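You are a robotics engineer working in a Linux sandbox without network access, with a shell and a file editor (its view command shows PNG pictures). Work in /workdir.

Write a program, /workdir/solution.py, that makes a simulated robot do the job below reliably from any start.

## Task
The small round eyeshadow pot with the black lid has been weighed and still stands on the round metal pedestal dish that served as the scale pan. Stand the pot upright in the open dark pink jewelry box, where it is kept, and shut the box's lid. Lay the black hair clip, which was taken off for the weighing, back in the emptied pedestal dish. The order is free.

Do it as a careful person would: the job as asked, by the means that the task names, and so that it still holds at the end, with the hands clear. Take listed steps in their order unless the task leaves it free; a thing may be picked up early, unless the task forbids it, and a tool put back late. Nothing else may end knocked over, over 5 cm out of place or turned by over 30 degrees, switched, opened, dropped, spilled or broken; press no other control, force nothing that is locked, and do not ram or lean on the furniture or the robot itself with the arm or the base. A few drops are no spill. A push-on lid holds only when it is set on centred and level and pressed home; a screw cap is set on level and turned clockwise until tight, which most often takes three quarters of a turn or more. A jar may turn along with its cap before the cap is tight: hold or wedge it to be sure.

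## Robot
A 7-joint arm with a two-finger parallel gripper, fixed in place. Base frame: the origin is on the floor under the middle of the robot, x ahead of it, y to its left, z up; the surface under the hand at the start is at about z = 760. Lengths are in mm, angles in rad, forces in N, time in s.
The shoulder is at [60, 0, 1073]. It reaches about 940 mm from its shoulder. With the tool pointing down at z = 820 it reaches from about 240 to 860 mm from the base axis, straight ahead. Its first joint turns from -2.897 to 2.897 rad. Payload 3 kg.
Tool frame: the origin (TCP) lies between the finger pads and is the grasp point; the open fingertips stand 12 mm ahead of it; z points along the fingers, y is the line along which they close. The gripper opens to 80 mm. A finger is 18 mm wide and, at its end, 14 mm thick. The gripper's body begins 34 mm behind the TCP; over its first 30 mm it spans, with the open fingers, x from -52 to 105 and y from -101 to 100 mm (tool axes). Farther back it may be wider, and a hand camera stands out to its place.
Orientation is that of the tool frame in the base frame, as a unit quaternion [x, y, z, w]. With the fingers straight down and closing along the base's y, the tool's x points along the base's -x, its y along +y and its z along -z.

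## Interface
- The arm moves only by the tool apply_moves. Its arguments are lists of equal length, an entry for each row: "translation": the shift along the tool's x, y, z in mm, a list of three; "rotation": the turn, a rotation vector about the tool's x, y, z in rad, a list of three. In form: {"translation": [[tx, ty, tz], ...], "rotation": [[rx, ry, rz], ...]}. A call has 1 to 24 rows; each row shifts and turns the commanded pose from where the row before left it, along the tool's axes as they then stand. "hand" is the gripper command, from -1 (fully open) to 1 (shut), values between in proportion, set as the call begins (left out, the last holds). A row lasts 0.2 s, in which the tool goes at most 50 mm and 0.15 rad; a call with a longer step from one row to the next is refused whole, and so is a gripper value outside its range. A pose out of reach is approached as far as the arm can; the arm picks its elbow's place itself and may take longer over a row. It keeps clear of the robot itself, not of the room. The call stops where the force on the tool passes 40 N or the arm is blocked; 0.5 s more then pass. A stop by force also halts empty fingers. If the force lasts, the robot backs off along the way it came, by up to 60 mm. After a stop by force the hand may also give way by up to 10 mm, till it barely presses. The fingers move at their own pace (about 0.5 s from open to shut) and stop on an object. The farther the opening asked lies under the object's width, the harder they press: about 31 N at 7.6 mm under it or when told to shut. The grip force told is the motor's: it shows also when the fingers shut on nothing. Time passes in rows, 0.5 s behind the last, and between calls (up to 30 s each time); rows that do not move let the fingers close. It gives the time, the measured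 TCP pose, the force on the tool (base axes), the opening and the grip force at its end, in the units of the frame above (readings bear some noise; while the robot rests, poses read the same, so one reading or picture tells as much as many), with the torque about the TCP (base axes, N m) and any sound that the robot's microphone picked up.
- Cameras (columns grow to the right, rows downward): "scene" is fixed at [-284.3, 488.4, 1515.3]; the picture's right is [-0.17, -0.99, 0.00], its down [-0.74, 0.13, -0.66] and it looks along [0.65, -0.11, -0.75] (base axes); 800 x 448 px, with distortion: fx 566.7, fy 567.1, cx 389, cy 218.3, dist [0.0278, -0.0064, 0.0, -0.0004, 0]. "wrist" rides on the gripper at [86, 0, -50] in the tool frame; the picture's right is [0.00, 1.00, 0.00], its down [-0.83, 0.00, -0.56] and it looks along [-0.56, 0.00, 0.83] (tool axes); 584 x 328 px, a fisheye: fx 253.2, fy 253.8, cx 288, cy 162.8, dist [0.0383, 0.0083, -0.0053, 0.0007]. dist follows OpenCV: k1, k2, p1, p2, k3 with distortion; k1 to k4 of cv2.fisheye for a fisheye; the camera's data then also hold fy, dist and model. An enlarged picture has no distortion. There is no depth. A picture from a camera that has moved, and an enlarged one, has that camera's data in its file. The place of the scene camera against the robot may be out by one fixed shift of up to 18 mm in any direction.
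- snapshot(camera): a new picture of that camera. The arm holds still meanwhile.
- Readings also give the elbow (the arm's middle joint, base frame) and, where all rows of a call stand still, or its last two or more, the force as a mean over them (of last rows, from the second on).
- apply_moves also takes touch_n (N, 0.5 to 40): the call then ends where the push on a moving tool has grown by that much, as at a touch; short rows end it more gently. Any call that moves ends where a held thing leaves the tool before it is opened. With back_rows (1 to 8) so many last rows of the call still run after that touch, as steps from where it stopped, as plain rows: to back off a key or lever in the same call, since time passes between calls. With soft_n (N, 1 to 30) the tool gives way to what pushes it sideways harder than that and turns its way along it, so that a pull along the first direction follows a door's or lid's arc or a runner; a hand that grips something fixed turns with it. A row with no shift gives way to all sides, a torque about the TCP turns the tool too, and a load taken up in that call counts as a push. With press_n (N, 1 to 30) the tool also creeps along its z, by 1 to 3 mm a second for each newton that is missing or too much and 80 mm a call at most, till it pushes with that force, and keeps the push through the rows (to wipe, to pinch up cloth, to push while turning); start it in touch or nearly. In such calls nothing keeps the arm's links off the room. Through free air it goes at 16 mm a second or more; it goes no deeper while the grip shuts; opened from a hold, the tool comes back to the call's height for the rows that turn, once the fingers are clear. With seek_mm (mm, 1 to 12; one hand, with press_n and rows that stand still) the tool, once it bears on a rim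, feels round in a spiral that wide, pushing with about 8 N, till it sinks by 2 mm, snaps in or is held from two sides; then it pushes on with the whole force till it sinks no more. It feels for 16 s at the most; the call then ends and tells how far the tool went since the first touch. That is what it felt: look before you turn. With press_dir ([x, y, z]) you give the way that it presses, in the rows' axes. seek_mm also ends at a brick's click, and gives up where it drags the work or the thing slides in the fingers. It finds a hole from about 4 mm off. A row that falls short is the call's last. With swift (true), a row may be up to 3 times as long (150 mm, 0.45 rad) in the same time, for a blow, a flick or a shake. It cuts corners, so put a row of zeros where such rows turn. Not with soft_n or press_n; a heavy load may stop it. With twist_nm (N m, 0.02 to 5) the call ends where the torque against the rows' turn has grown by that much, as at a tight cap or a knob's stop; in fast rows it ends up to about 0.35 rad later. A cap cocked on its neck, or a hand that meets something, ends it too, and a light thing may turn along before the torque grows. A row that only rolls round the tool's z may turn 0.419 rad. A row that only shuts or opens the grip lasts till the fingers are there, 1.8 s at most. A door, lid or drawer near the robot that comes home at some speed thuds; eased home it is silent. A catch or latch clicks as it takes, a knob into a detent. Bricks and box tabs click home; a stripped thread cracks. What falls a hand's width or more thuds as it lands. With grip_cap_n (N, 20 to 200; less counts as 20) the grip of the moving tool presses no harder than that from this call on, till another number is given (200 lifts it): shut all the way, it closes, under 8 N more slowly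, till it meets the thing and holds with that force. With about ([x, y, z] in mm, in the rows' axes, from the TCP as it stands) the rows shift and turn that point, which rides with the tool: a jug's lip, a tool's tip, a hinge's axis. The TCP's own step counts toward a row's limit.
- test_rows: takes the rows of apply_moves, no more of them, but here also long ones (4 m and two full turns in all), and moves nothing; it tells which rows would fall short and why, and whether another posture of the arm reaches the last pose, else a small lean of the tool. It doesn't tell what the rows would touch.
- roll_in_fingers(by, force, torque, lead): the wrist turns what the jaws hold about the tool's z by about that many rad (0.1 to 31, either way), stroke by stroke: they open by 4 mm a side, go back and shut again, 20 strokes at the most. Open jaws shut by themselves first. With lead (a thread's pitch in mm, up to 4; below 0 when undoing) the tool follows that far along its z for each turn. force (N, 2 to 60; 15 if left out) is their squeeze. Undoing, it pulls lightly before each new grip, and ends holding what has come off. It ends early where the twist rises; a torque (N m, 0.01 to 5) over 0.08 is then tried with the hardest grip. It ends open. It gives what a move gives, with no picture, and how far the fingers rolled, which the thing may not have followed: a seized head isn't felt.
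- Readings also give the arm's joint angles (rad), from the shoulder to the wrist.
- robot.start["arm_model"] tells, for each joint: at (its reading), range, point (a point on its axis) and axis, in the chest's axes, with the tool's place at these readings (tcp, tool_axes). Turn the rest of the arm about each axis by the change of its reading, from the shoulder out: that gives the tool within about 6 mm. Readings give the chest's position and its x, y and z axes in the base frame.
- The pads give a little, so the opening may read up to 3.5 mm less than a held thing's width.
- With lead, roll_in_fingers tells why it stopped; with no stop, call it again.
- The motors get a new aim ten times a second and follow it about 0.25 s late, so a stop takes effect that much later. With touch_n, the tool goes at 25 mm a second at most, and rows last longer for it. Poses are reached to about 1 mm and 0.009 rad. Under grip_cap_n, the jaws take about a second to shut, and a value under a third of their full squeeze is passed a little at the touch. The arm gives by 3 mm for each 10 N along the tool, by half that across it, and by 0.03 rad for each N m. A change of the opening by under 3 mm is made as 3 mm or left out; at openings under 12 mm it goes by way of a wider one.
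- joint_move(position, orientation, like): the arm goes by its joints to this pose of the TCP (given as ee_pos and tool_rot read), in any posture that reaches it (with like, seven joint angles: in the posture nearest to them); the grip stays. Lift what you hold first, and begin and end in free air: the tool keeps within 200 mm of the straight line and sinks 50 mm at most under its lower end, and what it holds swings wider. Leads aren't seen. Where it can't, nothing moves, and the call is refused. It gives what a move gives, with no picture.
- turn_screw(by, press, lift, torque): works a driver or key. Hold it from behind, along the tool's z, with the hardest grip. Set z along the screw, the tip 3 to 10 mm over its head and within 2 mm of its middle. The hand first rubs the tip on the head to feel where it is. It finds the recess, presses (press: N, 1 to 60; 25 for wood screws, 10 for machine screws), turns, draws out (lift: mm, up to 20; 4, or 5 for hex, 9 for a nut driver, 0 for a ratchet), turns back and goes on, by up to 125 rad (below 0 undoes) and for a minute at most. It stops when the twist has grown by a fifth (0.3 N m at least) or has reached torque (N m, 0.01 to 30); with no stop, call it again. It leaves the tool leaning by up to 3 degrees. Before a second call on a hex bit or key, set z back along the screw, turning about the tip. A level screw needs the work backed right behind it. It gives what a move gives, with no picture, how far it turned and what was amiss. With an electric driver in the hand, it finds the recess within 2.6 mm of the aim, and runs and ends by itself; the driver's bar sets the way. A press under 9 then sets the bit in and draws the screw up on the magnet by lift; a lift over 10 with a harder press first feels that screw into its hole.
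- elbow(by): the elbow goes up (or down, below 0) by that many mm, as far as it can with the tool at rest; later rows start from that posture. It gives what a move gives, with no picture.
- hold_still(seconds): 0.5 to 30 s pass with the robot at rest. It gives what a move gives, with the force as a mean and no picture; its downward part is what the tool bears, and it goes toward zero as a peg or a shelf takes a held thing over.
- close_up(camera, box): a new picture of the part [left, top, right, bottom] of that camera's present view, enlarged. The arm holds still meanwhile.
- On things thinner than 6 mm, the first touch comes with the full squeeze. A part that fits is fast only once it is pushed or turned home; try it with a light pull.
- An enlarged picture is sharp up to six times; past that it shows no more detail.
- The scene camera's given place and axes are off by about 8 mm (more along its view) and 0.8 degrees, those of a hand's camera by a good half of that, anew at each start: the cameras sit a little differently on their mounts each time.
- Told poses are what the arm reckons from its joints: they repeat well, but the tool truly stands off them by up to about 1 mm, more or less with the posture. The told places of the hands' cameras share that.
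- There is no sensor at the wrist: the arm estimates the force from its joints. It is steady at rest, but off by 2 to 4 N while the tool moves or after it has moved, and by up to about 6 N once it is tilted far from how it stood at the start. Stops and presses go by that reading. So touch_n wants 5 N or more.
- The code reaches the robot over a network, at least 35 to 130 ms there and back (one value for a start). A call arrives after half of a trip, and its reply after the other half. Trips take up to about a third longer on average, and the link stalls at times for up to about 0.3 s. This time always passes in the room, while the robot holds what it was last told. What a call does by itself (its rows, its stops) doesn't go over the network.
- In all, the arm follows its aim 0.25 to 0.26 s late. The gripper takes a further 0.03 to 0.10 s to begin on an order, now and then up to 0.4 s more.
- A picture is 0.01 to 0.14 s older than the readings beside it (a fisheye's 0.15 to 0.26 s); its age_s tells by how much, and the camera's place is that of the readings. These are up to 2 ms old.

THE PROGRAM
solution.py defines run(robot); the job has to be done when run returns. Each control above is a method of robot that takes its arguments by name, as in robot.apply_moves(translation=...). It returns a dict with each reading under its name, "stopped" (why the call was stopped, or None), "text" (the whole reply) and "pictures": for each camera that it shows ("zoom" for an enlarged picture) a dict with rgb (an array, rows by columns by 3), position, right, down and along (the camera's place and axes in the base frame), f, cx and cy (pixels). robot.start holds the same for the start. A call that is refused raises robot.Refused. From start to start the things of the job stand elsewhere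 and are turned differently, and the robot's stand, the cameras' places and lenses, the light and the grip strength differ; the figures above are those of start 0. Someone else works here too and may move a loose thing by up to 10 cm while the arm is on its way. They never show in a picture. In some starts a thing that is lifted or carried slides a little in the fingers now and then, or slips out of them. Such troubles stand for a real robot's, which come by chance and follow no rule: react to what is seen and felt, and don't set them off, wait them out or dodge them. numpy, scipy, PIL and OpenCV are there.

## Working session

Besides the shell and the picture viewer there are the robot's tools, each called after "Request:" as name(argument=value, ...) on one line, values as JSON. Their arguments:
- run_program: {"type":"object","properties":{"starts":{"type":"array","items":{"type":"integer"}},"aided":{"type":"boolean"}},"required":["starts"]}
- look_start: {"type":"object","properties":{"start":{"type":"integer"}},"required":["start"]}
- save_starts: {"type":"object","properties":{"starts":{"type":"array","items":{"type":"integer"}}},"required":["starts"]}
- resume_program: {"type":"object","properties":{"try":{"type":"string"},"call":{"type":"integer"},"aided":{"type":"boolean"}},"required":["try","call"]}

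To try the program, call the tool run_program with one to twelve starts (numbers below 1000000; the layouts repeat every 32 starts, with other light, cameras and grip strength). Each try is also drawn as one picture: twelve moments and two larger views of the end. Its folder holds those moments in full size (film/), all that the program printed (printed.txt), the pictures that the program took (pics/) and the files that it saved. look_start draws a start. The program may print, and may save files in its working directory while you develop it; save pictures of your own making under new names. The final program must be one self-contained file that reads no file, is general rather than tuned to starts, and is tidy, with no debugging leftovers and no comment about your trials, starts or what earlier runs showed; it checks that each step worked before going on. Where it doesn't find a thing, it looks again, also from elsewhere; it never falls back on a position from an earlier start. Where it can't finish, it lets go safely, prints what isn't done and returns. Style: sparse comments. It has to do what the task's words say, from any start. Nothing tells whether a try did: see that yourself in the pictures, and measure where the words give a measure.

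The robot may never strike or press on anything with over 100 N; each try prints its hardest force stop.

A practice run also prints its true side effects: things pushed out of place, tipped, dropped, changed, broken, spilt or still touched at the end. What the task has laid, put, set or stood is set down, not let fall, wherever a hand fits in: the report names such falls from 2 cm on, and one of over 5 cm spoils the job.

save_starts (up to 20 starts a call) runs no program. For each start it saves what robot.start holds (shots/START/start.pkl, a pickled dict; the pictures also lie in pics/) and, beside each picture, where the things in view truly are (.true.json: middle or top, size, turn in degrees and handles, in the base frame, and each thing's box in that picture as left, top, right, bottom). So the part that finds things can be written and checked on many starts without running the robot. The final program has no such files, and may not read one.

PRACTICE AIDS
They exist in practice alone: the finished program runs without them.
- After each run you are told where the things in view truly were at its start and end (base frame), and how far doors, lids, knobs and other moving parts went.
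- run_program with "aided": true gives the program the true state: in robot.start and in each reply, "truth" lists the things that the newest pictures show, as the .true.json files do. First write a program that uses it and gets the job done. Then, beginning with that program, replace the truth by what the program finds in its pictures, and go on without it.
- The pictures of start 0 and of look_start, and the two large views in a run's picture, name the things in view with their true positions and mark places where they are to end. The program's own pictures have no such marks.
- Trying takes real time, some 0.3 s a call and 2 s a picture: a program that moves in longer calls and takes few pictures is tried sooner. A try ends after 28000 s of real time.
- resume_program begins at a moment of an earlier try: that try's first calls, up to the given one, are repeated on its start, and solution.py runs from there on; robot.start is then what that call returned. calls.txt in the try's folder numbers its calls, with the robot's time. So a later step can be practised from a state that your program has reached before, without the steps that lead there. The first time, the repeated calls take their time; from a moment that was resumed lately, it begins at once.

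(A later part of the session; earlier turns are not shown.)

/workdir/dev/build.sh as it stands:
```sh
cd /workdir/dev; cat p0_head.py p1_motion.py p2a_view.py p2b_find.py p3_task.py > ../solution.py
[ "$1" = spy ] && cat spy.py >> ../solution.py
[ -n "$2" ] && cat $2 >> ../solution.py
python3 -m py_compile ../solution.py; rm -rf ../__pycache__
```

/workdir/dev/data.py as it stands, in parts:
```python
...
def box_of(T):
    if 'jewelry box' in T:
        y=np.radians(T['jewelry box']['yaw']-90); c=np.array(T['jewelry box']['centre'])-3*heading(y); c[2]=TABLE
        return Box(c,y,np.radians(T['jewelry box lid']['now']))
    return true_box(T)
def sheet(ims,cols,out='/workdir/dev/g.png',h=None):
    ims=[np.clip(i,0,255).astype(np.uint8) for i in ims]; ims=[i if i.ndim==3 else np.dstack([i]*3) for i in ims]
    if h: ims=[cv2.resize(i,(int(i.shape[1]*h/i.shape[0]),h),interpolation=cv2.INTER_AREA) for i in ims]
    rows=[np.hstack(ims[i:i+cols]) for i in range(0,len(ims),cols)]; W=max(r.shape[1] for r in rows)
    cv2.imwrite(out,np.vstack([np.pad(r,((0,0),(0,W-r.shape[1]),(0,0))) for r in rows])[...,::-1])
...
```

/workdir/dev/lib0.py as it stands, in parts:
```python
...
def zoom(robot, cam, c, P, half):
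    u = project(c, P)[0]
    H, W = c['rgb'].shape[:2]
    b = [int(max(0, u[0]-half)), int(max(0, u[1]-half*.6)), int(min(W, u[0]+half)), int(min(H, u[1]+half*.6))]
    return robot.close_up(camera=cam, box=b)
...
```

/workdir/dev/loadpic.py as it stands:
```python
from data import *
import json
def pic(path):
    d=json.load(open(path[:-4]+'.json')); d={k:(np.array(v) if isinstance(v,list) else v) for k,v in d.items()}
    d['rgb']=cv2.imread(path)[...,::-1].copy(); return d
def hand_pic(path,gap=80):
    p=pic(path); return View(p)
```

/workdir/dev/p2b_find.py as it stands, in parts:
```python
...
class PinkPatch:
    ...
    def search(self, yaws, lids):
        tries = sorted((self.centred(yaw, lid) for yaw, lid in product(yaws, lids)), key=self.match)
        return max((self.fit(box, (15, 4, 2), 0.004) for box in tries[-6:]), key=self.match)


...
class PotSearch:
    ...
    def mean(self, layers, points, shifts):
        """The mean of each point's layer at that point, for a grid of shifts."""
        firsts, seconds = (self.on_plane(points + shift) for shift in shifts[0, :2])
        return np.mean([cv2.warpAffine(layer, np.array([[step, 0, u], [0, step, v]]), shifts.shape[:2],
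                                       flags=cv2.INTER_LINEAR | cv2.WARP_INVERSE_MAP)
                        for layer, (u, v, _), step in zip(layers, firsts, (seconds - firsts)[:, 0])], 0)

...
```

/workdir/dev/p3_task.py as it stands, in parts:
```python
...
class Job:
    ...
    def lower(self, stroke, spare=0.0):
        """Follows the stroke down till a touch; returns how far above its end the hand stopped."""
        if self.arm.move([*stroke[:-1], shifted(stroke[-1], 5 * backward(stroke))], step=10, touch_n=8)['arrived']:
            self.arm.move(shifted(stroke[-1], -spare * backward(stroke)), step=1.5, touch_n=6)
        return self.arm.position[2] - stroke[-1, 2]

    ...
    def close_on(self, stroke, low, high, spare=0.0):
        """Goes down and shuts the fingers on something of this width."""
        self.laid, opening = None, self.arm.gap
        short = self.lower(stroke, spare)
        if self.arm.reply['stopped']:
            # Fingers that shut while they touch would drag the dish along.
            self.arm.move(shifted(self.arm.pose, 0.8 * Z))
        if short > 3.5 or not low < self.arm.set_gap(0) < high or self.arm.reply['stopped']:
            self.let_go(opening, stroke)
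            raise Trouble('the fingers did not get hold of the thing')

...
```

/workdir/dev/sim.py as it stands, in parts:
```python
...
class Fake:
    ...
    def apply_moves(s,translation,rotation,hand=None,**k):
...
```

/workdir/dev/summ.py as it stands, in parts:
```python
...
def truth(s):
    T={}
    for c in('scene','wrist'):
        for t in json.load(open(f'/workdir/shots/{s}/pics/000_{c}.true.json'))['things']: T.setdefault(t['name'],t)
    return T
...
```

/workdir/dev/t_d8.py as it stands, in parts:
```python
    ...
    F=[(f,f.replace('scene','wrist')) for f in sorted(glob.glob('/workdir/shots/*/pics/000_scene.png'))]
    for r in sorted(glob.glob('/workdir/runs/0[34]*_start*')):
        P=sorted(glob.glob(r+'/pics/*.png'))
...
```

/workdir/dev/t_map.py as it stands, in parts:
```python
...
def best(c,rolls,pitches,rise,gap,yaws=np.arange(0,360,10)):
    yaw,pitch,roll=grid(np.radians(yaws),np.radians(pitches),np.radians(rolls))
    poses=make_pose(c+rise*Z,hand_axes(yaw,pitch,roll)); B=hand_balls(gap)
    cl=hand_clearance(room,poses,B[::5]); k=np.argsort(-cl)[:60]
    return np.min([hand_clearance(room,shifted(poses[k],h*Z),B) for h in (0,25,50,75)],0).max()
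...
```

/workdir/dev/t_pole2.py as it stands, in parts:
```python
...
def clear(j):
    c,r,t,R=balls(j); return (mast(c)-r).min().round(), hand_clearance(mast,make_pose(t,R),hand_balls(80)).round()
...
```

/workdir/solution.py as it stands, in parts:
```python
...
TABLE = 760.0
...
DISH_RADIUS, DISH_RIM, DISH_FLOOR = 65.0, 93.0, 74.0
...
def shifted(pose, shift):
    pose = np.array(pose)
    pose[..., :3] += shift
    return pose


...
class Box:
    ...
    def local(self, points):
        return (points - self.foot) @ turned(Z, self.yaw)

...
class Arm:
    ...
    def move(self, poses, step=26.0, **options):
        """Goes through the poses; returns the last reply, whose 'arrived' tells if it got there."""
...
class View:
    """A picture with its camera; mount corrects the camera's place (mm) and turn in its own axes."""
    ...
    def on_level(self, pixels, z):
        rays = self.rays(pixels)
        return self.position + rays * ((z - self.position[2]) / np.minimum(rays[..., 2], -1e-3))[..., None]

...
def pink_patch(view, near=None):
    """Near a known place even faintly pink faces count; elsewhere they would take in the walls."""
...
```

Request:
run_program(starts=[306,301,304])

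```text
start 306: the program ran to its end; ended at 141 s after 76 calls; force stops 0; side effects: none; picture: runs/041_start306/film.png
truly, at the start (base frame, mm): eyeshadow pot middle [418.0, 416.0, 844.0], turned -45.0 degrees; case top [230.0, 708.0, 765.0], turned -131.0 degrees; jewelry box lid middle [295.0, 651.0, 910.0], turned to 100.0 degrees (shut 0.0, open 100.0); hair clip middle [71.0, 597.0, 764.0], turned 51.0 degrees; clip stand top [418.0, 416.0, 834.0], turned -45.0 degrees
truly, at the end (base frame, mm): jewelry box lid middle [230.0, 708.0, 854.0], turned to -0.0 degrees (shut 0.0, open 100.0); hair clip middle [417.0, 414.0, 838.0], turned 51.0 degrees; clip stand top [418.0, 416.0, 834.0], turned -45.0 degrees; black hair clip arm middle [417.0, 414.0, 840.0], turned to -0.0 degrees (shut 0.0, open 24.0); pedestal dish middle [418.0, 416.0, 807.0], turned -45.0 degrees; mirror head middle [738.0, 574.0, 1088.0], turned to -0.0 degrees (shut 0.0, open 180.0); bangle middle [482.0, 664.0, 765.0], turned -45.0 degrees; mirror light knob middle [695.0, 524.0, 790.0], turned to 0.0 degrees (shut 0.0, open 120.0); paper tissue middle [731.0, 425.0, 762.0], its own corners [[644.0, 429.0, 762.0], [688.0, 346.0, 760.0], [820.0, 416.0, 760.0], [772.0, 503.0, 760.0]], 100% lying open; jewelry box middle [228.0, 710.0, 802.0], turned -131.0 degrees; makeup mirror middle [738.0, 574.0, 929.0], turned -45.0 degrees; swatch card middle [725.0, 287.0, 760.0], turned -39.0 degrees
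truly, parts that move: jewelry box lid turns from 0 (shut) to 100 (open) degrees: 100 at the start, -0 to 100 on the way, -0 at the end; mirror head turns from 0 (shut) to 180 (open) degrees: -0 at the start, -0 to -0 on the way, -0 at the end; black hair clip arm turns from 0 (shut) to 24 (open) degrees: -0 at the start, -0 to -0 on the way, -0 at the end; mirror light knob turns from 0 (shut) to 120 (open) degrees: 0 at the start, 0 to 0 on the way, 0 at the end; gold hair clip arm turns from 0 (shut) to 24 (open) degrees: -0 at the start, -0 to -0 on the way, -0 at the end; palette lid turns from 0 (shut) to 135 (open) degrees: -0 at the start, -0 to -0 on the way, -0 at the end

start 301: the program ran to its end; ended at 175 s after 92 calls; force stops 0; side effects: none; picture: runs/041_start301/film.png
truly, at the start (base frame, mm): eyeshadow pot middle [421.0, 414.0, 844.0], turned -45.0 degrees; case top [129.0, 639.0, 765.0], turned 95.0 degrees; jewelry box lid middle [43.0, 632.0, 910.0], turned to 100.0 degrees (shut 0.0, open 100.0); hair clip middle [282.0, 391.0, 764.0], turned 40.0 degrees; clip stand top [421.0, 414.0, 834.0], turned -45.0 degrees
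truly, at the end (base frame, mm): jewelry box lid middle [130.0, 639.0, 854.0], turned to -0.0 degrees (shut 0.0, open 100.0); hair clip middle [423.0, 415.0, 838.0], turned -3.0 degrees; clip stand top [421.0, 414.0, 834.0], turned -45.0 degrees; black hair clip arm middle [423.0, 415.0, 840.0], turned to -0.0 degrees (shut 0.0, open 24.0); pedestal dish middle [421.0, 414.0, 807.0], turned -45.0 degrees; mirror head middle [738.0, 574.0, 1088.0], turned to -0.0 degrees (shut 0.0, open 180.0); bangle middle [484.0, 661.0, 765.0], turned -45.0 degrees; mirror light knob middle [695.0, 524.0, 790.0], turned to 0.0 degrees (shut 0.0, open 120.0); paper tissue middle [731.0, 425.0, 762.0], its own corners [[644.0, 429.0, 762.0], [688.0, 346.0, 760.0], [820.0, 416.0, 760.0], [772.0, 503.0, 760.0]], 100% lying open; makeup mirror middle [738.0, 574.0, 929.0], turned -45.0 degrees; swatch card middle [725.0, 287.0, 760.0], turned -39.0 degrees; jewelry box middle [132.0, 639.0, 802.0], turned 95.0 degrees
truly, parts that move: jewelry box lid turns from 0 (shut) to 100 (open) degrees: 100 at the start, -0 to 100 on the way, -0 at the end; black hair clip arm turns from 0 (shut) to 24 (open) degrees: -0 at the start, -0 to -0 on the way, -0 at the end; mirror head turns from 0 (shut) to 180 (open) degrees: -0 at the start, -0 to -0 on the way, -0 at the end; mirror light knob turns from 0 (shut) to 120 (open) degrees: 0 at the start, 0 to 0 on the way, 0 at the end; palette lid turns from 0 (shut) to 135 (open) degrees: -0 at the start, -0 to -0 on the way, -0 at the end
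lay_clip: the fingers did not get hold of the thing

start 304: the program ran to its end; ended at 142 s after 78 calls; force stops 0; side effects: none; picture: runs/041_start304/film.png
truly, at the start (base frame, mm): eyeshadow pot middle [440.0, 324.0, 844.0], turned -45.0 degrees; case top [69.0, 563.0, 765.0], turned 10.0 degrees; jewelry box lid middle [55.0, 648.0, 910.0], turned to 100.0 degrees (shut 0.0, open 100.0); hair clip middle [296.0, 419.0, 764.0], turned -120.0 degrees; clip stand top [440.0, 324.0, 834.0], turned -45.0 degrees; eyeshadow pot lid middle [440.0, 324.0, 854.0], turned -45.0 degrees; black hair clip arm middle [296.0, 420.0, 766.0], turned to -0.0 degrees (shut 0.0, open 24.0); pedestal dish middle [440.0, 324.0, 807.0], turned -45.0 degrees
truly, at the end (base frame, mm): jewelry box lid middle [69.0, 563.0, 854.0], turned to -0.0 degrees (shut 0.0, open 100.0); hair clip middle [440.0, 321.0, 838.0], turned -103.0 degrees; clip stand top [440.0, 324.0, 834.0], turned -45.0 degrees; black hair clip arm middle [440.0, 321.0, 840.0], turned to -0.0 degrees (shut 0.0, open 24.0); pedestal dish middle [440.0, 324.0, 807.0], turned -45.0 degrees; mirror head middle [738.0, 504.0, 1088.0], turned to -0.0 degrees (shut 0.0, open 180.0); bangle middle [503.0, 572.0, 765.0], turned -45.0 degrees; mirror light knob middle [695.0, 454.0, 790.0], turned to 0.0 degrees (shut 0.0, open 120.0); paper tissue middle [731.0, 354.0, 762.0], its own corners [[644.0, 358.0, 762.0], [687.0, 276.0, 760.0], [820.0, 346.0, 760.0], [772.0, 433.0, 760.0]], 100% lying open; swatch card middle [724.0, 216.0, 760.0], turned -39.0 degrees; makeup mirror middle [738.0, 504.0, 929.0], turned -45.0 degrees
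truly, parts that move: jewelry box lid turns from 0 (shut) to 100 (open) degrees: 100 at the start, -0 to 100 on the way, -0 at the end; black hair clip arm turns from 0 (shut) to 24 (open) degrees: -0 at the start, -0 to -0 on the way, -0 at the end; mirror head turns from 0 (shut) to 180 (open) degrees: -0 at the start, -0 to -0 on the way, -0 at the end; mirror light knob turns from 0 (shut) to 120 (open) degrees: 0 at the start, 0 to 0 on the way, 0 at the end; palette lid turns from 0 (shut) to 135 (open) degrees: -0 at the start, -0 to -0 on the way, -0 at the end
```

```bash
cd /workdir; sed -n 54,76p runs/040_start301/calls.txt | tr '\n' ';'; echo; tail -22 runs/041_start301/log.txt | cut -c1-170; cat dev/x_grip.py | head -60; grep -h 'passed its limit' -A1 runs/0*/log.txt | cut -c1-150 | head -40
```

```text
54 109.4 s apply_moves;55 110.7 s apply_moves;56 110.8 s snapshot;57 111.0 s snapshot;58 114.9 s apply_moves;59 115.0 s close_up;60 116.7 s apply_moves;61 121.8 s apply_moves;62 122.0 s close_up;63 127.1 s apply_moves;64 129.1 s apply_moves;65 130.1 s apply_moves;66 131.5 s apply_moves;67 132.5 s apply_moves;68 134.3 s apply_moves;69 137.8 s apply_moves;70 137.9 s close_up;71 140.6 s apply_moves;72 142.6 s apply_moves;73 144.1 s apply_moves;74 145.9 s apply_moves;75 148.5 s apply_moves;76 148.7 s close_up;
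[50 t103] lower short 5.2 at [178.8 643.3 879.2] [-175.9    0.1    0. ] gap 0.0 f [0.5, -1.1, 2.2]
call 54 heard: click
[56 t111] shut_lid True
[60 t115] see_clip [282.6 391.1 763.5] 40
[63 t122] see_clip [284.4 391.  763.5] 40
call 65 stopped in row 7: the force on the tool changed by as much as was asked; the commanded pose now lies on the ro
[65 t129] lower short 0.3 at [284.3 391.2 772.3] [40.1  0.  -0. ] gap 36.0 f [-0.2, 0.6, 0.3]
[69 t136] close_on TROUBLE the fingers did not get hold of the thing
[69 t136] lay_clip TROUBLE the fingers did not get hold of the thing
[72 t141] see_dish [421.9 413.2] 70
[76 t144] see_clip [271.2 462.7 763.5] 39
[79 t149] see_clip [271.2 462.2 763.5] 40
call 81 stopped in row 5: the force on the tool changed by as much as was asked; the commanded pose now lies on the ro
[81 t156] lower short 0.6 at [271.3 462.  772.6] [10.1 -0.2 -0. ] gap 35.9 f [1.8, 1.6, -0.5]
[83 t158] close_on 10.0 z 774.0
[86 t164] see_dish [421.8 412.6] 51
call 88 stopped in row 7: the force on the tool changed by as much as was asked; the commanded pose now lies on the ro
[88 t169] lower short 0.0 at [422.4 412.3 848. ] [-4.9  0.2 -0.4] gap 10.0 f [1.6, 0.2, 2.0]
[90 t172] lay_clip False
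[92 t175] see_dish [422.  412.9] 61
[92 t175] lay_clip True
cpu 17.694983698999998 calls 92
def run(robot):
    global SPY
    SPY = Spy(robot); j = Job(SPY); j.attempt(j.survey); arm = j.arm
    stowed = j.attempt(j.stow_pot)
    for k in range(5):
        j.laid = None
        try:
            j.find_clip(); j.take_clip(); LOG('F', arm.reply['ft_force'], arm.reply['finger_force'])
        except Trouble as e: print(e)
        print(j.attempt(j.lay_clip, 5))
        t = SPY.T['hair clip']; LOG('TRUE', t['centre'], t['tilt'], j.room.dish.round())
    j.rise_to(TABLE + 220)
call 133 stopped in row 1: the force on the tool passed its limit at 40 N (the readings are from after the stop); the c
[133 t260] close_on 10.2
--
call 96 stopped in row 1: the force on the tool passed its limit at 40 N (the readings are from after the stop); the c
[98 t174] close_on TROUBLE the fingers did not get hold of the thing
--
call 144 stopped in row 1: the force on the tool passed its limit at 64 N (the readings are from after the stop); the c
[146 t250] close_on TROUBLE the fingers did not get hold of the thing
--
call 64 stopped in row 5: the force on the tool passed its limit at 40 N (the readings are from after the stop); the c
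[64 t121] lower short 0.5 at [272.2 450.7 772.5] [63.9 -0.2  0. ] gap 35.9 f [0.4, -1.9, 1.4]
```

```bash
cd /workdir; cat > dev/x_text.py <<'E'
def run(robot):
    print(robot.start['text'][:700])
E
bash dev/build.sh no x_text.py; awk '{printf "%s:%.1f%s ", $1, $2-p, substr($4,1,1); p=$2}' runs/040_start304/calls.txt
```

```text
1:0.1s 2:0.1s 3:3.8a 4:0.1s 5:0.6s 6:0.1s 7:5.6a 8:0.1c 9:1.8a 10:0.1c 11:4.2a 12:0.1c 13:3.4a 14:0.1c 15:5.1a 16:0.0s 17:5.5a 18:0.1c 19:2.2a 20:2.1a 21:0.0c 22:3.7a 23:1.6a 24:1.4a 25:1.5a 26:1.4a 27:2.6a 28:0.0c 29:2.5a 30:2.9a 31:0.1c 32:3.8a 33:1.6a 34:1.4a 35:1.7a 36:5.9a 37:0.1s 38:5.0a 39:1.6a 40:1.4a 41:2.7a 42:0.1c 43:5.7a 44:1.0a 45:0.1s 46:1.9a 47:1.8a 48:0.0s 49:3.3a 50:0.1s 51:3.1a 52:6.9a 53:1.9a 54:1.2a 55:5.0a 56:0.0s 57:3.1a 58:0.1s 59:3.4a 60:1.7a 61:1.0a 62:1.0a 63:0.9a 64:2.2a 65:1.2a 66:0.1s 67:0.1s 68:2.2a 69:0.1c 70:3.4a 71:0.1c 72:3.3a 73:0.1s 74:2.8a 75:0.0c 76:1.7a 77:2.6a 78:0.0c 79:5.8a 80:1.8a 81:1.0a 82:1.4a 83:1.8a 84:2.3a 85:1.2a 86:2.6a 87:0.0c 88:0.2s 89:0.1s 90:3.0a 91:0.1c 92:1.6a 93:2.7a 94:0.1c 95:5.0a 96:2.0a 97:0.9a 98:1.0a 99:1.4a 100:2.8a 101:2.1a 102:2.6a 103:0.0c 104:0.2s 105:0.1s 106:3.1a 107:0.1c 108:1.5a 109:5.8a 110:1.5a 111:0.1c 112:5.0a 113:2.1a 114:1.0a 115:1.3a 116:2.0a 117:3.3a 118:0.0c 119:2.7a 120:2.0a 121:1.3a 122:1.8a 123:2.5a 124:0.1c 
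```

Request:
resume_program(try="040_start301", call=67)

```text
start 301: the program ran to its end; ended at 133 s after 0 calls; force stops 1, the hardest at 52 N; side effects: hair clip is still touched; clip arm is still touched; picture: runs/042_start301/film.png
truly, at the start (base frame, mm): eyeshadow pot middle [421.0, 414.0, 844.0], turned -45.0 degrees; case top [129.0, 639.0, 765.0], turned 95.0 degrees; jewelry box lid middle [43.0, 632.0, 910.0], turned to 100.0 degrees (shut 0.0, open 100.0); hair clip middle [282.0, 391.0, 764.0], turned 40.0 degrees; clip stand top [421.0, 414.0, 834.0], turned -45.0 degrees
truly, at the end (base frame, mm): jewelry box lid middle [130.0, 639.0, 854.0], turned to -0.0 degrees (shut 0.0, open 100.0); hair clip middle [283.0, 390.0, 764.0], turned 40.0 degrees; clip stand top [421.0, 414.0, 834.0], turned -45.0 degrees; black hair clip arm middle [283.0, 390.0, 766.0], turned to -0.0 degrees (shut 0.0, open 24.0); pedestal dish middle [421.0, 414.0, 807.0], turned -45.0 degrees; jewelry box middle [132.0, 639.0, 802.0], turned 95.0 degrees; bangle middle [484.0, 661.0, 765.0], turned -45.0 degrees; mirror light knob middle [695.0, 524.0, 790.0], turned to 0.0 degrees (shut 0.0, open 120.0); paper tissue middle [731.0, 425.0, 762.0], its own corners [[644.0, 429.0, 762.0], [688.0, 346.0, 760.0], [820.0, 416.0, 760.0], [772.0, 503.0, 760.0]], 100% lying open
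truly, parts that move: jewelry box lid turns from 0 (shut) to 100 (open) degrees: 100 at the start, -0 to 100 on the way, -0 at the end; black hair clip arm turns from 0 (shut) to 24 (open) degrees: -0 at the start, -0 to -0 on the way, -0 at the end; mirror head turns from 0 (shut) to 180 (open) degrees: -0 at the start, -0 to -0 on the way, -0 at the end; mirror light knob turns from 0 (shut) to 120 (open) degrees: 0 at the start, 0 to 0 on the way, 0 at the end; palette lid turns from 0 (shut) to 135 (open) degrees: -0 at the start, -0 to -0 on the way, -0 at the end
t: 132.5
ee_pos: [284.7, 391.5, 774.3]
tool_rot: [-0.341, 0.94, -0.002, 0.002]
ft_force: [0.5, -0.5, -0.1]
ft_torque: [-0.01, 0.12, 0.1]
finger_gap: 7.1
finger_force: 20.2
joint angles: [0.787, 0.394, 0.202, 2.515, -0.335, 0.253, 0.602]
elbow: [186.8, 149.9, 1333.9]
joints allow a turn about the tool's z of: [2.443, -4.887]
chest position: [-0.2, -0.4, 1072.9]
chest axes: [[1.0, 0.0, 0.0001], [0.0, 1.0, 0.0001], [-0.0001, -0.0001, 1.0]]
stops so far: 1, the hardest at 52 N
stopped in row 2: the force on the tool passed its limit at 52 N (the readings are from after the stop); the commanded pose is now the measured one
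```

```bash
cd /workdir; cat > dev/x_spike.py <<'E'
def run(robot):
    import re
    last = [robot.start]; ev = []
    def go(rows, tag, **k):
        r = robot.apply_moves(translation=[[0, 0, float(z)] for z in rows], rotation=[[0, 0, 0]] * len(rows), **k); last[0] = r
        m = re.search(r'passed its limit at (\d+)', r['text'])
        if m: ev.append(f'{tag}!{m[1]}')
        elif r['stopped'] and tag not in ('touch', 'down'): ev.append(tag + '?' + ('left' if 'left the' in r['text'] else ''))
        return r
    z = lambda: last[0]['ee_pos'][2]
    go([(z() - 777.5) / 10] * 10 + [0], 'first')
    res = {}
    for k in range(150):
        b = (0, 0.8, 1.6, 0.4, 2.6)[k % 5]; ev.clear()
        go([1.5] * 6 + [0], 'touch', touch_n=6); z0 = z()
        if b: go([-b, 0], 'back')
        z1 = z(); g0 = go([0, 0, 0], 'close', hand=1)['finger_gap']; z2 = z()
        g1 = go([-4, -6, 0], 'lift', touch_n=12)['finger_gap']
        go([(z() - z1 - 0.3) / 4] * 4 + [0], 'down', touch_n=8)
        go([0, 0, 0], 'open', hand=0.1); go([z() - 777.5, 0], 'up')
        res.setdefault(b, []).append(f'{z1:.1f}/{g0:.0f}>{g1:.0f}' + ''.join(ev))
    for b in sorted(res): print(b, ' '.join(x[2:] for x in res[b]))
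E
bash dev/build.sh no x_spike.py
```

```text
(no output)
```

Request:
resume_program(try="040_start301", call=62)

```text
start 301: the program ran to its end; ended at 1537 s after 1021 calls; force stops 20, the hardest at 62 N; side effects: none; picture: runs/043_start301/film.png
truly, at the start (base frame, mm): eyeshadow pot middle [421.0, 414.0, 844.0], turned -45.0 degrees; case top [129.0, 639.0, 765.0], turned 95.0 degrees; jewelry box lid middle [43.0, 632.0, 910.0], turned to 100.0 degrees (shut 0.0, open 100.0); hair clip middle [282.0, 391.0, 764.0], turned 40.0 degrees; clip stand top [421.0, 414.0, 834.0], turned -45.0 degrees
truly, at the end (base frame, mm): jewelry box lid middle [130.0, 639.0, 854.0], turned to -0.0 degrees (shut 0.0, open 100.0); hair clip middle [281.0, 388.0, 764.0], turned 39.0 degrees; clip stand top [421.0, 414.0, 834.0], turned -45.0 degrees; black hair clip arm middle [281.0, 388.0, 766.0], turned to -0.0 degrees (shut 0.0, open 24.0); pedestal dish middle [421.0, 414.0, 807.0], turned -45.0 degrees; jewelry box middle [132.0, 639.0, 802.0], turned 95.0 degrees; bangle middle [484.0, 661.0, 765.0], turned -45.0 degrees; mirror light knob middle [695.0, 524.0, 790.0], turned to 0.0 degrees (shut 0.0, open 120.0); paper tissue middle [731.0, 425.0, 762.0], its own corners [[644.0, 429.0, 762.0], [688.0, 346.0, 760.0], [820.0, 416.0, 760.0], [772.0, 503.0, 760.0]], 100% lying open; swatch card middle [725.0, 287.0, 760.0], turned -39.0 degrees
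truly, parts that move: jewelry box lid turns from 0 (shut) to 100 (open) degrees: 100 at the start, -0 to 100 on the way, -0 at the end; black hair clip arm turns from 0 (shut) to 24 (open) degrees: -0 at the start, -0 to 0.2 on the way, -0 at the end; mirror head turns from 0 (shut) to 180 (open) degrees: -0 at the start, -0 to -0 on the way, -0 at the end; mirror light knob turns from 0 (shut) to 120 (open) degrees: 0 at the start, 0 to 0 on the way, 0 at the end; palette lid turns from 0 (shut) to 135 (open) degrees: -0 at the start, -0 to -0 on the way, -0 at the end
0 2.5/10>10 2.5/10>10 2.7/10>10 2.5/10>10 2.3/10>10 2.6/10>10 2.3/10>10 2.3/10>10 2.5/10>10 2.5/10>10 2.4/10>10 2.5/10>10 2.5/10>10down!40 2.6/10>10 2.6/10>10 2.5/10>10 2.6/10>10 2.4/10>10 2.6/10>10 2.4/10>10 2.4/10>10 2.6/10>10 2.7/10>10 2.4/10>10 2.7/10>10 2.5/10>10 2.4/10>10 2.5/10>10 2.5/10>10 2.5/10>10
0.4 2.6/10>10 2.5/10>10 2.5/10>10 2.5/10>10 2.3/10>10 2.5/10>10 2.4/10>10 2.3/10>10 2.5/10>10 2.3/10>10 2.4/10>10 2.6/10>10 2.7/10>10 2.3/10>10 2.6/10>10 2.5/10>10 2.6/10>10 2.6/10>10 2.7/10>10 2.6/10>10touch!40 2.3/10>10 2.7/10>10 2.4/10>10 2.6/10>10 2.6/10>10 2.4/10>10 2.3/10>10 2.7/10>10 2.5/10>10 2.6/10>10
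0.8 3.6/10>10 3.5/10>7 3.6/10>7 3.4/10>7lift!53 3.5/10>7 3.4/10>7 3.6/10>7 3.4/10>7lift!62 3.7/10>7 3.6/10>7 3.4/10>7 3.6/10>7 3.5/10>7 3.5/10>7touch!40down!40 3.6/10>7 3.0/10>10 3.7/10>7 3.5/10>7 3.6/10>7 3.6/10>7 3.4/10>7 3.4/10>7 3.6/10>7 3.5/10>7 3.6/10>7 3.7/10>7 3.7/10>7 3.6/10>7touch!40 3.5/10>7 3.6/10>7
1.6 3.6/10>10 3.6/10>7 4.2/7>7 4.0/7>7 3.9/7>7 3.3/10>7 4.2/7>7touch!40 3.8/7>7 4.0/7>7touch!40close!59 4.0/7>7 4.1/7>7 3.9/7>7touch!40 3.7/10>7touch!40 4.0/9>9close!60 4.1/7>7 4.2/7>7 4.2/7>7close!40 3.8/7>7 4.2/7>7touch!40 4.1/7>7 4.0/7>7 3.9/8>8close!53 4.0/7>7 4.3/7>7 4.2/9>9touch!40close!60 4.1/7>7 4.0/7>7 4.2/7>7 4.3/7>7 4.1/7>7
2.6 4.6/7>7 4.5/7>7 4.4/7>7 4.6/7>7 4.4/7>7 5.0/7>7touch!40 5.2/7>7 4.6/7>7 5.2/7>7 5.0/7>7 4.4/7>7 4.6/7>7 5.0/7>7 5.2/7>7 5.1/7>7 4.3/7>7 5.2/7>7 5.3/7>7 5.1/7>7 5.2/7>7 5.1/7>7 4.4/7>7 4.5/7>7 4.9/7>7 5.1/7>7 4.9/7>7touch!40 5.0/7>7 4.6/7>7 4.9/7>7 4.9/7>7
```

```bash
cd /workdir; grep -h -B1 'close_on [0-9]\{1,2\}\.[0-9] z 77' runs/03[2-9]*/log.txt runs/041*/log.txt | grep lower | awk '{print $5}' | sort -n | tr '\n' ' '; python3 - <<'E'
s=open('/workdir/dev/x_spike.py').read()
s=s.replace("b = (0, 0.8, 1.6, 0.4, 2.6)[k % 5]","b = (774.6, 775.2, 775.8, 776.5, 777.3)[k % 5]").replace("range(150)","range(100)")
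s=s.replace("""        go([1.5] * 6 + [0], 'touch', touch_n=6); z0 = z()
        if b: go([-b, 0], 'back')
""","""        go([(z() - b) / 4] * 4 + [0], 'touch', touch_n=6)
""").replace("z() - 777.5","z() - 780.5")
s=s.replace("g1 = go([-4, -6, 0], 'lift', touch_n=12)['finger_gap']","g1 = go([-4, -10, -26, 26, 10, 0], 'lift')['finger_gap']")
open('/workdir/dev/x_spike2.py','w').write(s)
E
bash dev/build.sh no x_spike2.py
```

```text
-0.5 -0.4 -0.1 -0.1 -0.0 -0.0 -0.0 0.1 0.1 0.1 0.2 0.2 0.2 0.2 0.2 0.2 0.3 0.3 0.3 0.3 0.3 0.4 0.4 0.4 0.5 0.5 0.5 0.6 0.6 0.6 0.7 0.8 0.8 1.0 1.3 
```

Request:
resume_program(try="040_start301", call=62)

```text
start 301: the program ran to its end; ended at 1019 s after 601 calls; force stops 4, the hardest at 40 N; side effects: none; picture: runs/044_start301/film.png
truly, at the start (base frame, mm): eyeshadow pot middle [421.0, 414.0, 844.0], turned -45.0 degrees; case top [129.0, 639.0, 765.0], turned 95.0 degrees; jewelry box lid middle [43.0, 632.0, 910.0], turned to 100.0 degrees (shut 0.0, open 100.0); hair clip middle [282.0, 391.0, 764.0], turned 40.0 degrees; clip stand top [421.0, 414.0, 834.0], turned -45.0 degrees
truly, at the end (base frame, mm): jewelry box lid middle [130.0, 639.0, 854.0], turned to -0.0 degrees (shut 0.0, open 100.0); hair clip middle [283.0, 386.0, 764.0], turned 37.0 degrees; clip stand top [421.0, 414.0, 834.0], turned -45.0 degrees; black hair clip arm middle [283.0, 386.0, 766.0], turned to -0.0 degrees (shut 0.0, open 24.0); pedestal dish middle [421.0, 414.0, 807.0], turned -45.0 degrees; jewelry box middle [132.0, 639.0, 802.0], turned 95.0 degrees; bangle middle [484.0, 661.0, 765.0], turned -45.0 degrees; mirror light knob middle [695.0, 524.0, 790.0], turned to 0.0 degrees (shut 0.0,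 open 120.0)
truly, parts that move: jewelry box lid turns from 0 (shut) to 100 (open) degrees: 100 at the start, -0 to 100 on the way, -0 at the end; black hair clip arm turns from 0 (shut) to 24 (open) degrees: -0 at the start, -0 to -0 on the way, -0 at the end; mirror light knob turns from 0 (shut) to 120 (open) degrees: 0 at the start, 0 to 0 on the way, 0 at the end
774.6 5.0/10>10 4.4/7>7 4.3/7>7 4.3/7>8close!40 4.9/7>7 5.2/7>7 5.0/7>7 4.3/7>7 4.7/7>7 4.3/7>7 4.2/7>7 5.1/7>7 4.9/7>7 4.6/7>7 4.6/7>7 4.4/7>7 4.7/7>7 4.7/7>7 4.5/7>7 4.8/10>10
775.2 6.2/10>10 5.6/7>7 6.1/7>7 5.3/10>10close!40 5.3/7>7 5.1/7>7 5.6/7>7 5.9/7>7 5.3/7>7 4.8/7>7 5.3/7>7 5.2/7>7 5.3/7>7 5.0/7>7 5.2/7>7 5.2/7>7 5.5/7>7 4.6/7>7 5.6/7>7 4.9/10>10
775.8 6.4/10>10 6.0/7>7 5.8/7>7 6.8/7>7 5.8/7>7 5.7/7>7 7.0/7>7 5.8/7>7 5.8/7>7 6.2/7>7 5.7/7>7 6.2/7>7 5.5/7>7 5.9/7>7 5.8/7>7 5.3/7>7 6.0/7>7 5.8/7>7 6.3/7>7 5.8/10>10
776.5 7.3/10>10 6.3/7>7 6.7/7>7 6.6/7>7 6.4/7>7 6.5/7>7 7.4/7>0lift?left 6.2/7>7 6.2/7>7 6.5/7>7 7.8/7>0lift?left 6.8/7>7 6.9/7>7 6.3/7>7 6.5/7>7 6.9/7>7 6.8/7>7 6.6/7>7 7.0/7>7 7.1/10>10
777.3 7.6/10>10 7.8/7>0lift?left 7.9/7>7 7.8/7>7 7.5/7>0lift?left 7.9/7>0lift?left 7.8/0>0 7.8/0>0 8.0/0>0 8.1/7>7 7.6/7>0lift?leftopen!40 7.9/0>0 7.0/7>0lift?leftdown!40 7.1/7>0lift?left 7.0/7>7 7.8/7>0lift?left 8.1/0>0 7.8/7>7 7.4/7>0lift?left 7.2/10>10
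```

```bash
cd /workdir; cat > dev/x_spike3.py <<'E'
def run(robot):
    import re
    last = [robot.start]
    def go(rows, **k):
        last[0] = robot.apply_moves(translation=[[0, 0, float(z)] for z in rows], rotation=[[0, 0, 0]] * len(rows), **k); return last[0]
    z = lambda: last[0]['ee_pos'][2]
    go([(z() - 777.5) / 10] * 10 + [0]); res = {}; g = np.random.default_rng(0)
    for k in range(280):
        step, n = ((1.5, 6), (0.8, 6), (0.45, 6), (1.5, 4))[k % 4]
        r = go([step] * int(9 / step) + [0], touch_n=n); m = re.search(r'passed its limit at (\d+)', r['text'])
        res.setdefault((step, n), []).append((z(), int(m[1]) if m else 0, bool(r['stopped']), r['ft_force'][2]))
        go([z() - g.uniform(776.5, 778), 0])
    for b, v in res.items():
        v = np.array(v); print(b, 'z', np.percentile(v[:, 0], [0, 50, 100]), 'spikes', v[v[:, 1] > 0, 1], 'stopped', v[:, 2].mean(), 'f', np.percentile(v[:, 3], [0, 50, 100]))
E
bash dev/build.sh no x_spike3.py
```

```text
(no output)
```

Request:
resume_program(try="040_start301", call=62)

```text
start 301: the program ran to its end; ended at 1056 s after 561 calls; force stops 3, the hardest at 40 N; side effects: none; picture: runs/045_start301/film.png
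truly, at the start (base frame, mm): eyeshadow pot middle [421.0, 414.0, 844.0], turned -45.0 degrees; case top [129.0, 639.0, 765.0], turned 95.0 degrees; jewelry box lid middle [43.0, 632.0, 910.0], turned to 100.0 degrees (shut 0.0, open 100.0); hair clip middle [282.0, 391.0, 764.0], turned 40.0 degrees; clip stand top [421.0, 414.0, 834.0], turned -45.0 degrees
truly, at the end (base frame, mm): jewelry box lid middle [130.0, 639.0, 854.0], turned to -0.0 degrees (shut 0.0, open 100.0); hair clip middle [282.0, 391.0, 764.0], turned 40.0 degrees; clip stand top [421.0, 414.0, 834.0], turned -45.0 degrees; black hair clip arm middle [282.0, 391.0, 766.0], turned to -0.0 degrees (shut 0.0, open 24.0); pedestal dish middle [421.0, 414.0, 807.0], turned -45.0 degrees; jewelry box middle [132.0, 639.0, 802.0], turned 95.0 degrees; bangle middle [484.0, 661.0, 765.0], turned -45.0 degrees; mirror light knob middle [695.0, 524.0, 790.0], turned to 0.0 degrees (shut 0.0, open 120.0); paper tissue middle [731.0, 425.0, 762.0], its own corners [[644.0, 429.0, 762.0], [688.0, 346.0, 760.0], [820.0, 416.0, 760.0], [772.0, 503.0, 760.0]], 100% lying open
truly, parts that move: jewelry box lid turns from 0 (shut) to 100 (open) degrees: 100 at the start, -0 to 100 on the way, -0 at the end; black hair clip arm turns from 0 (shut) to 24 (open) degrees: -0 at the start, -0 to -0 on the way, -0 at the end; mirror light knob turns from 0 (shut) to 120 (open) degrees: 0 at the start, 0 to 0 on the way, 0 at the end
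(1.5, 6) z [772.2 772.5 772.9] spikes [40. 40.] stopped 1.0 f [-1.4   0.35  1.6 ]
(0.8, 6) z [772.1 772.5 772.8] spikes [40.] stopped 1.0 f [-1.1  0.5  2. ]
(0.45, 6) z [772.3 772.5 772.7] spikes [] stopped 1.0 f [-1.7   0.25  2.5 ]
(1.5, 4) z [772.1 772.5 772.7] spikes [] stopped 1.0 f [-1.5  0.3  2.8]
```

```bash
cd /workdir/dev; python3 - <<'E'
s=open('p3_task.py').read()
s=s.replace("step=1.5, touch_n=6)","step=0.6, touch_n=6)")
s=s.replace('''        if self.arm.reply['stopped']:
            # Fingers that shut while they touch would drag the dish along.
            self.arm.move(shifted(self.arm.pose, 0.8 * Z))
''','''        if self.arm.reply['stopped'] and stroke[-1, 2] > TABLE + DISH_FLOOR:
            # Fingers that shut while they touch the dish would drag it along.
            self.arm.move(shifted(self.arm.pose, 2.8 * Z))
''')
open('p3_task.py','w').write(s)
E
diff bak5_p3.py p3_task.py; bash build.sh; awk 'length>118' ../solution.py
cat > potsheet2.py <<'E'
from loadpic import *
import re
ims=[]
for r in sorted(glob.glob('/workdir/runs/'+sys.argv[1]+'_start*')):
    n=int(r.split('start')[1]); b=box_of(truth(n%32)); best=None
    for f in sorted(glob.glob(r+'/pics/*zoom.png')):
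        v=View(pic(f))
        if np.abs(b.local(v.on_level(v.size/2,TABLE+20))[:2]).max()<130 and (pink_patch(v) is not None) and np.median(np.log(v.rgb+8)@[1,-1.9,.9])>.5: best=v
    im=np.ascontiguousarray(cv2.resize(best.rgb,(300,300))).astype(np.uint8) if best else np.zeros((300,300,3),np.uint8)
    cv2.putText(im,str(n),(5,30),0,1,(0,255,0),2); ims.append(im)
sheet(ims,6,h=190)
E
python3 potsheet2.py 040
```

```text
223c223
<             self.arm.move(shifted(stroke[-1], -spare * backward(stroke)), step=1.5, touch_n=6)
---
>             self.arm.move(shifted(stroke[-1], -spare * backward(stroke)), step=0.6, touch_n=6)
241,243c241,243
<         if self.arm.reply['stopped']:
<             # Fingers that shut while they touch would drag the dish along.
<             self.arm.move(shifted(self.arm.pose, 0.8 * Z))
---
>         if self.arm.reply['stopped'] and stroke[-1, 2] > TABLE + DISH_FLOOR:
>             # Fingers that shut while they touch the dish would drag it along.
>             self.arm.move(shifted(self.arm.pose, 2.8 * Z))
320c320
<         seen = dish_rim(view, self.room.dish, 25)
---
>         seen = dish_rim(view, self.room.dish, 25, darkness=0.4)
440a441,442
>         # The dish is spotted first, since the arm may hide it once it is over the box.
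>         self.room.dish = next(dish_places(next(self.outlooks())), None)
```

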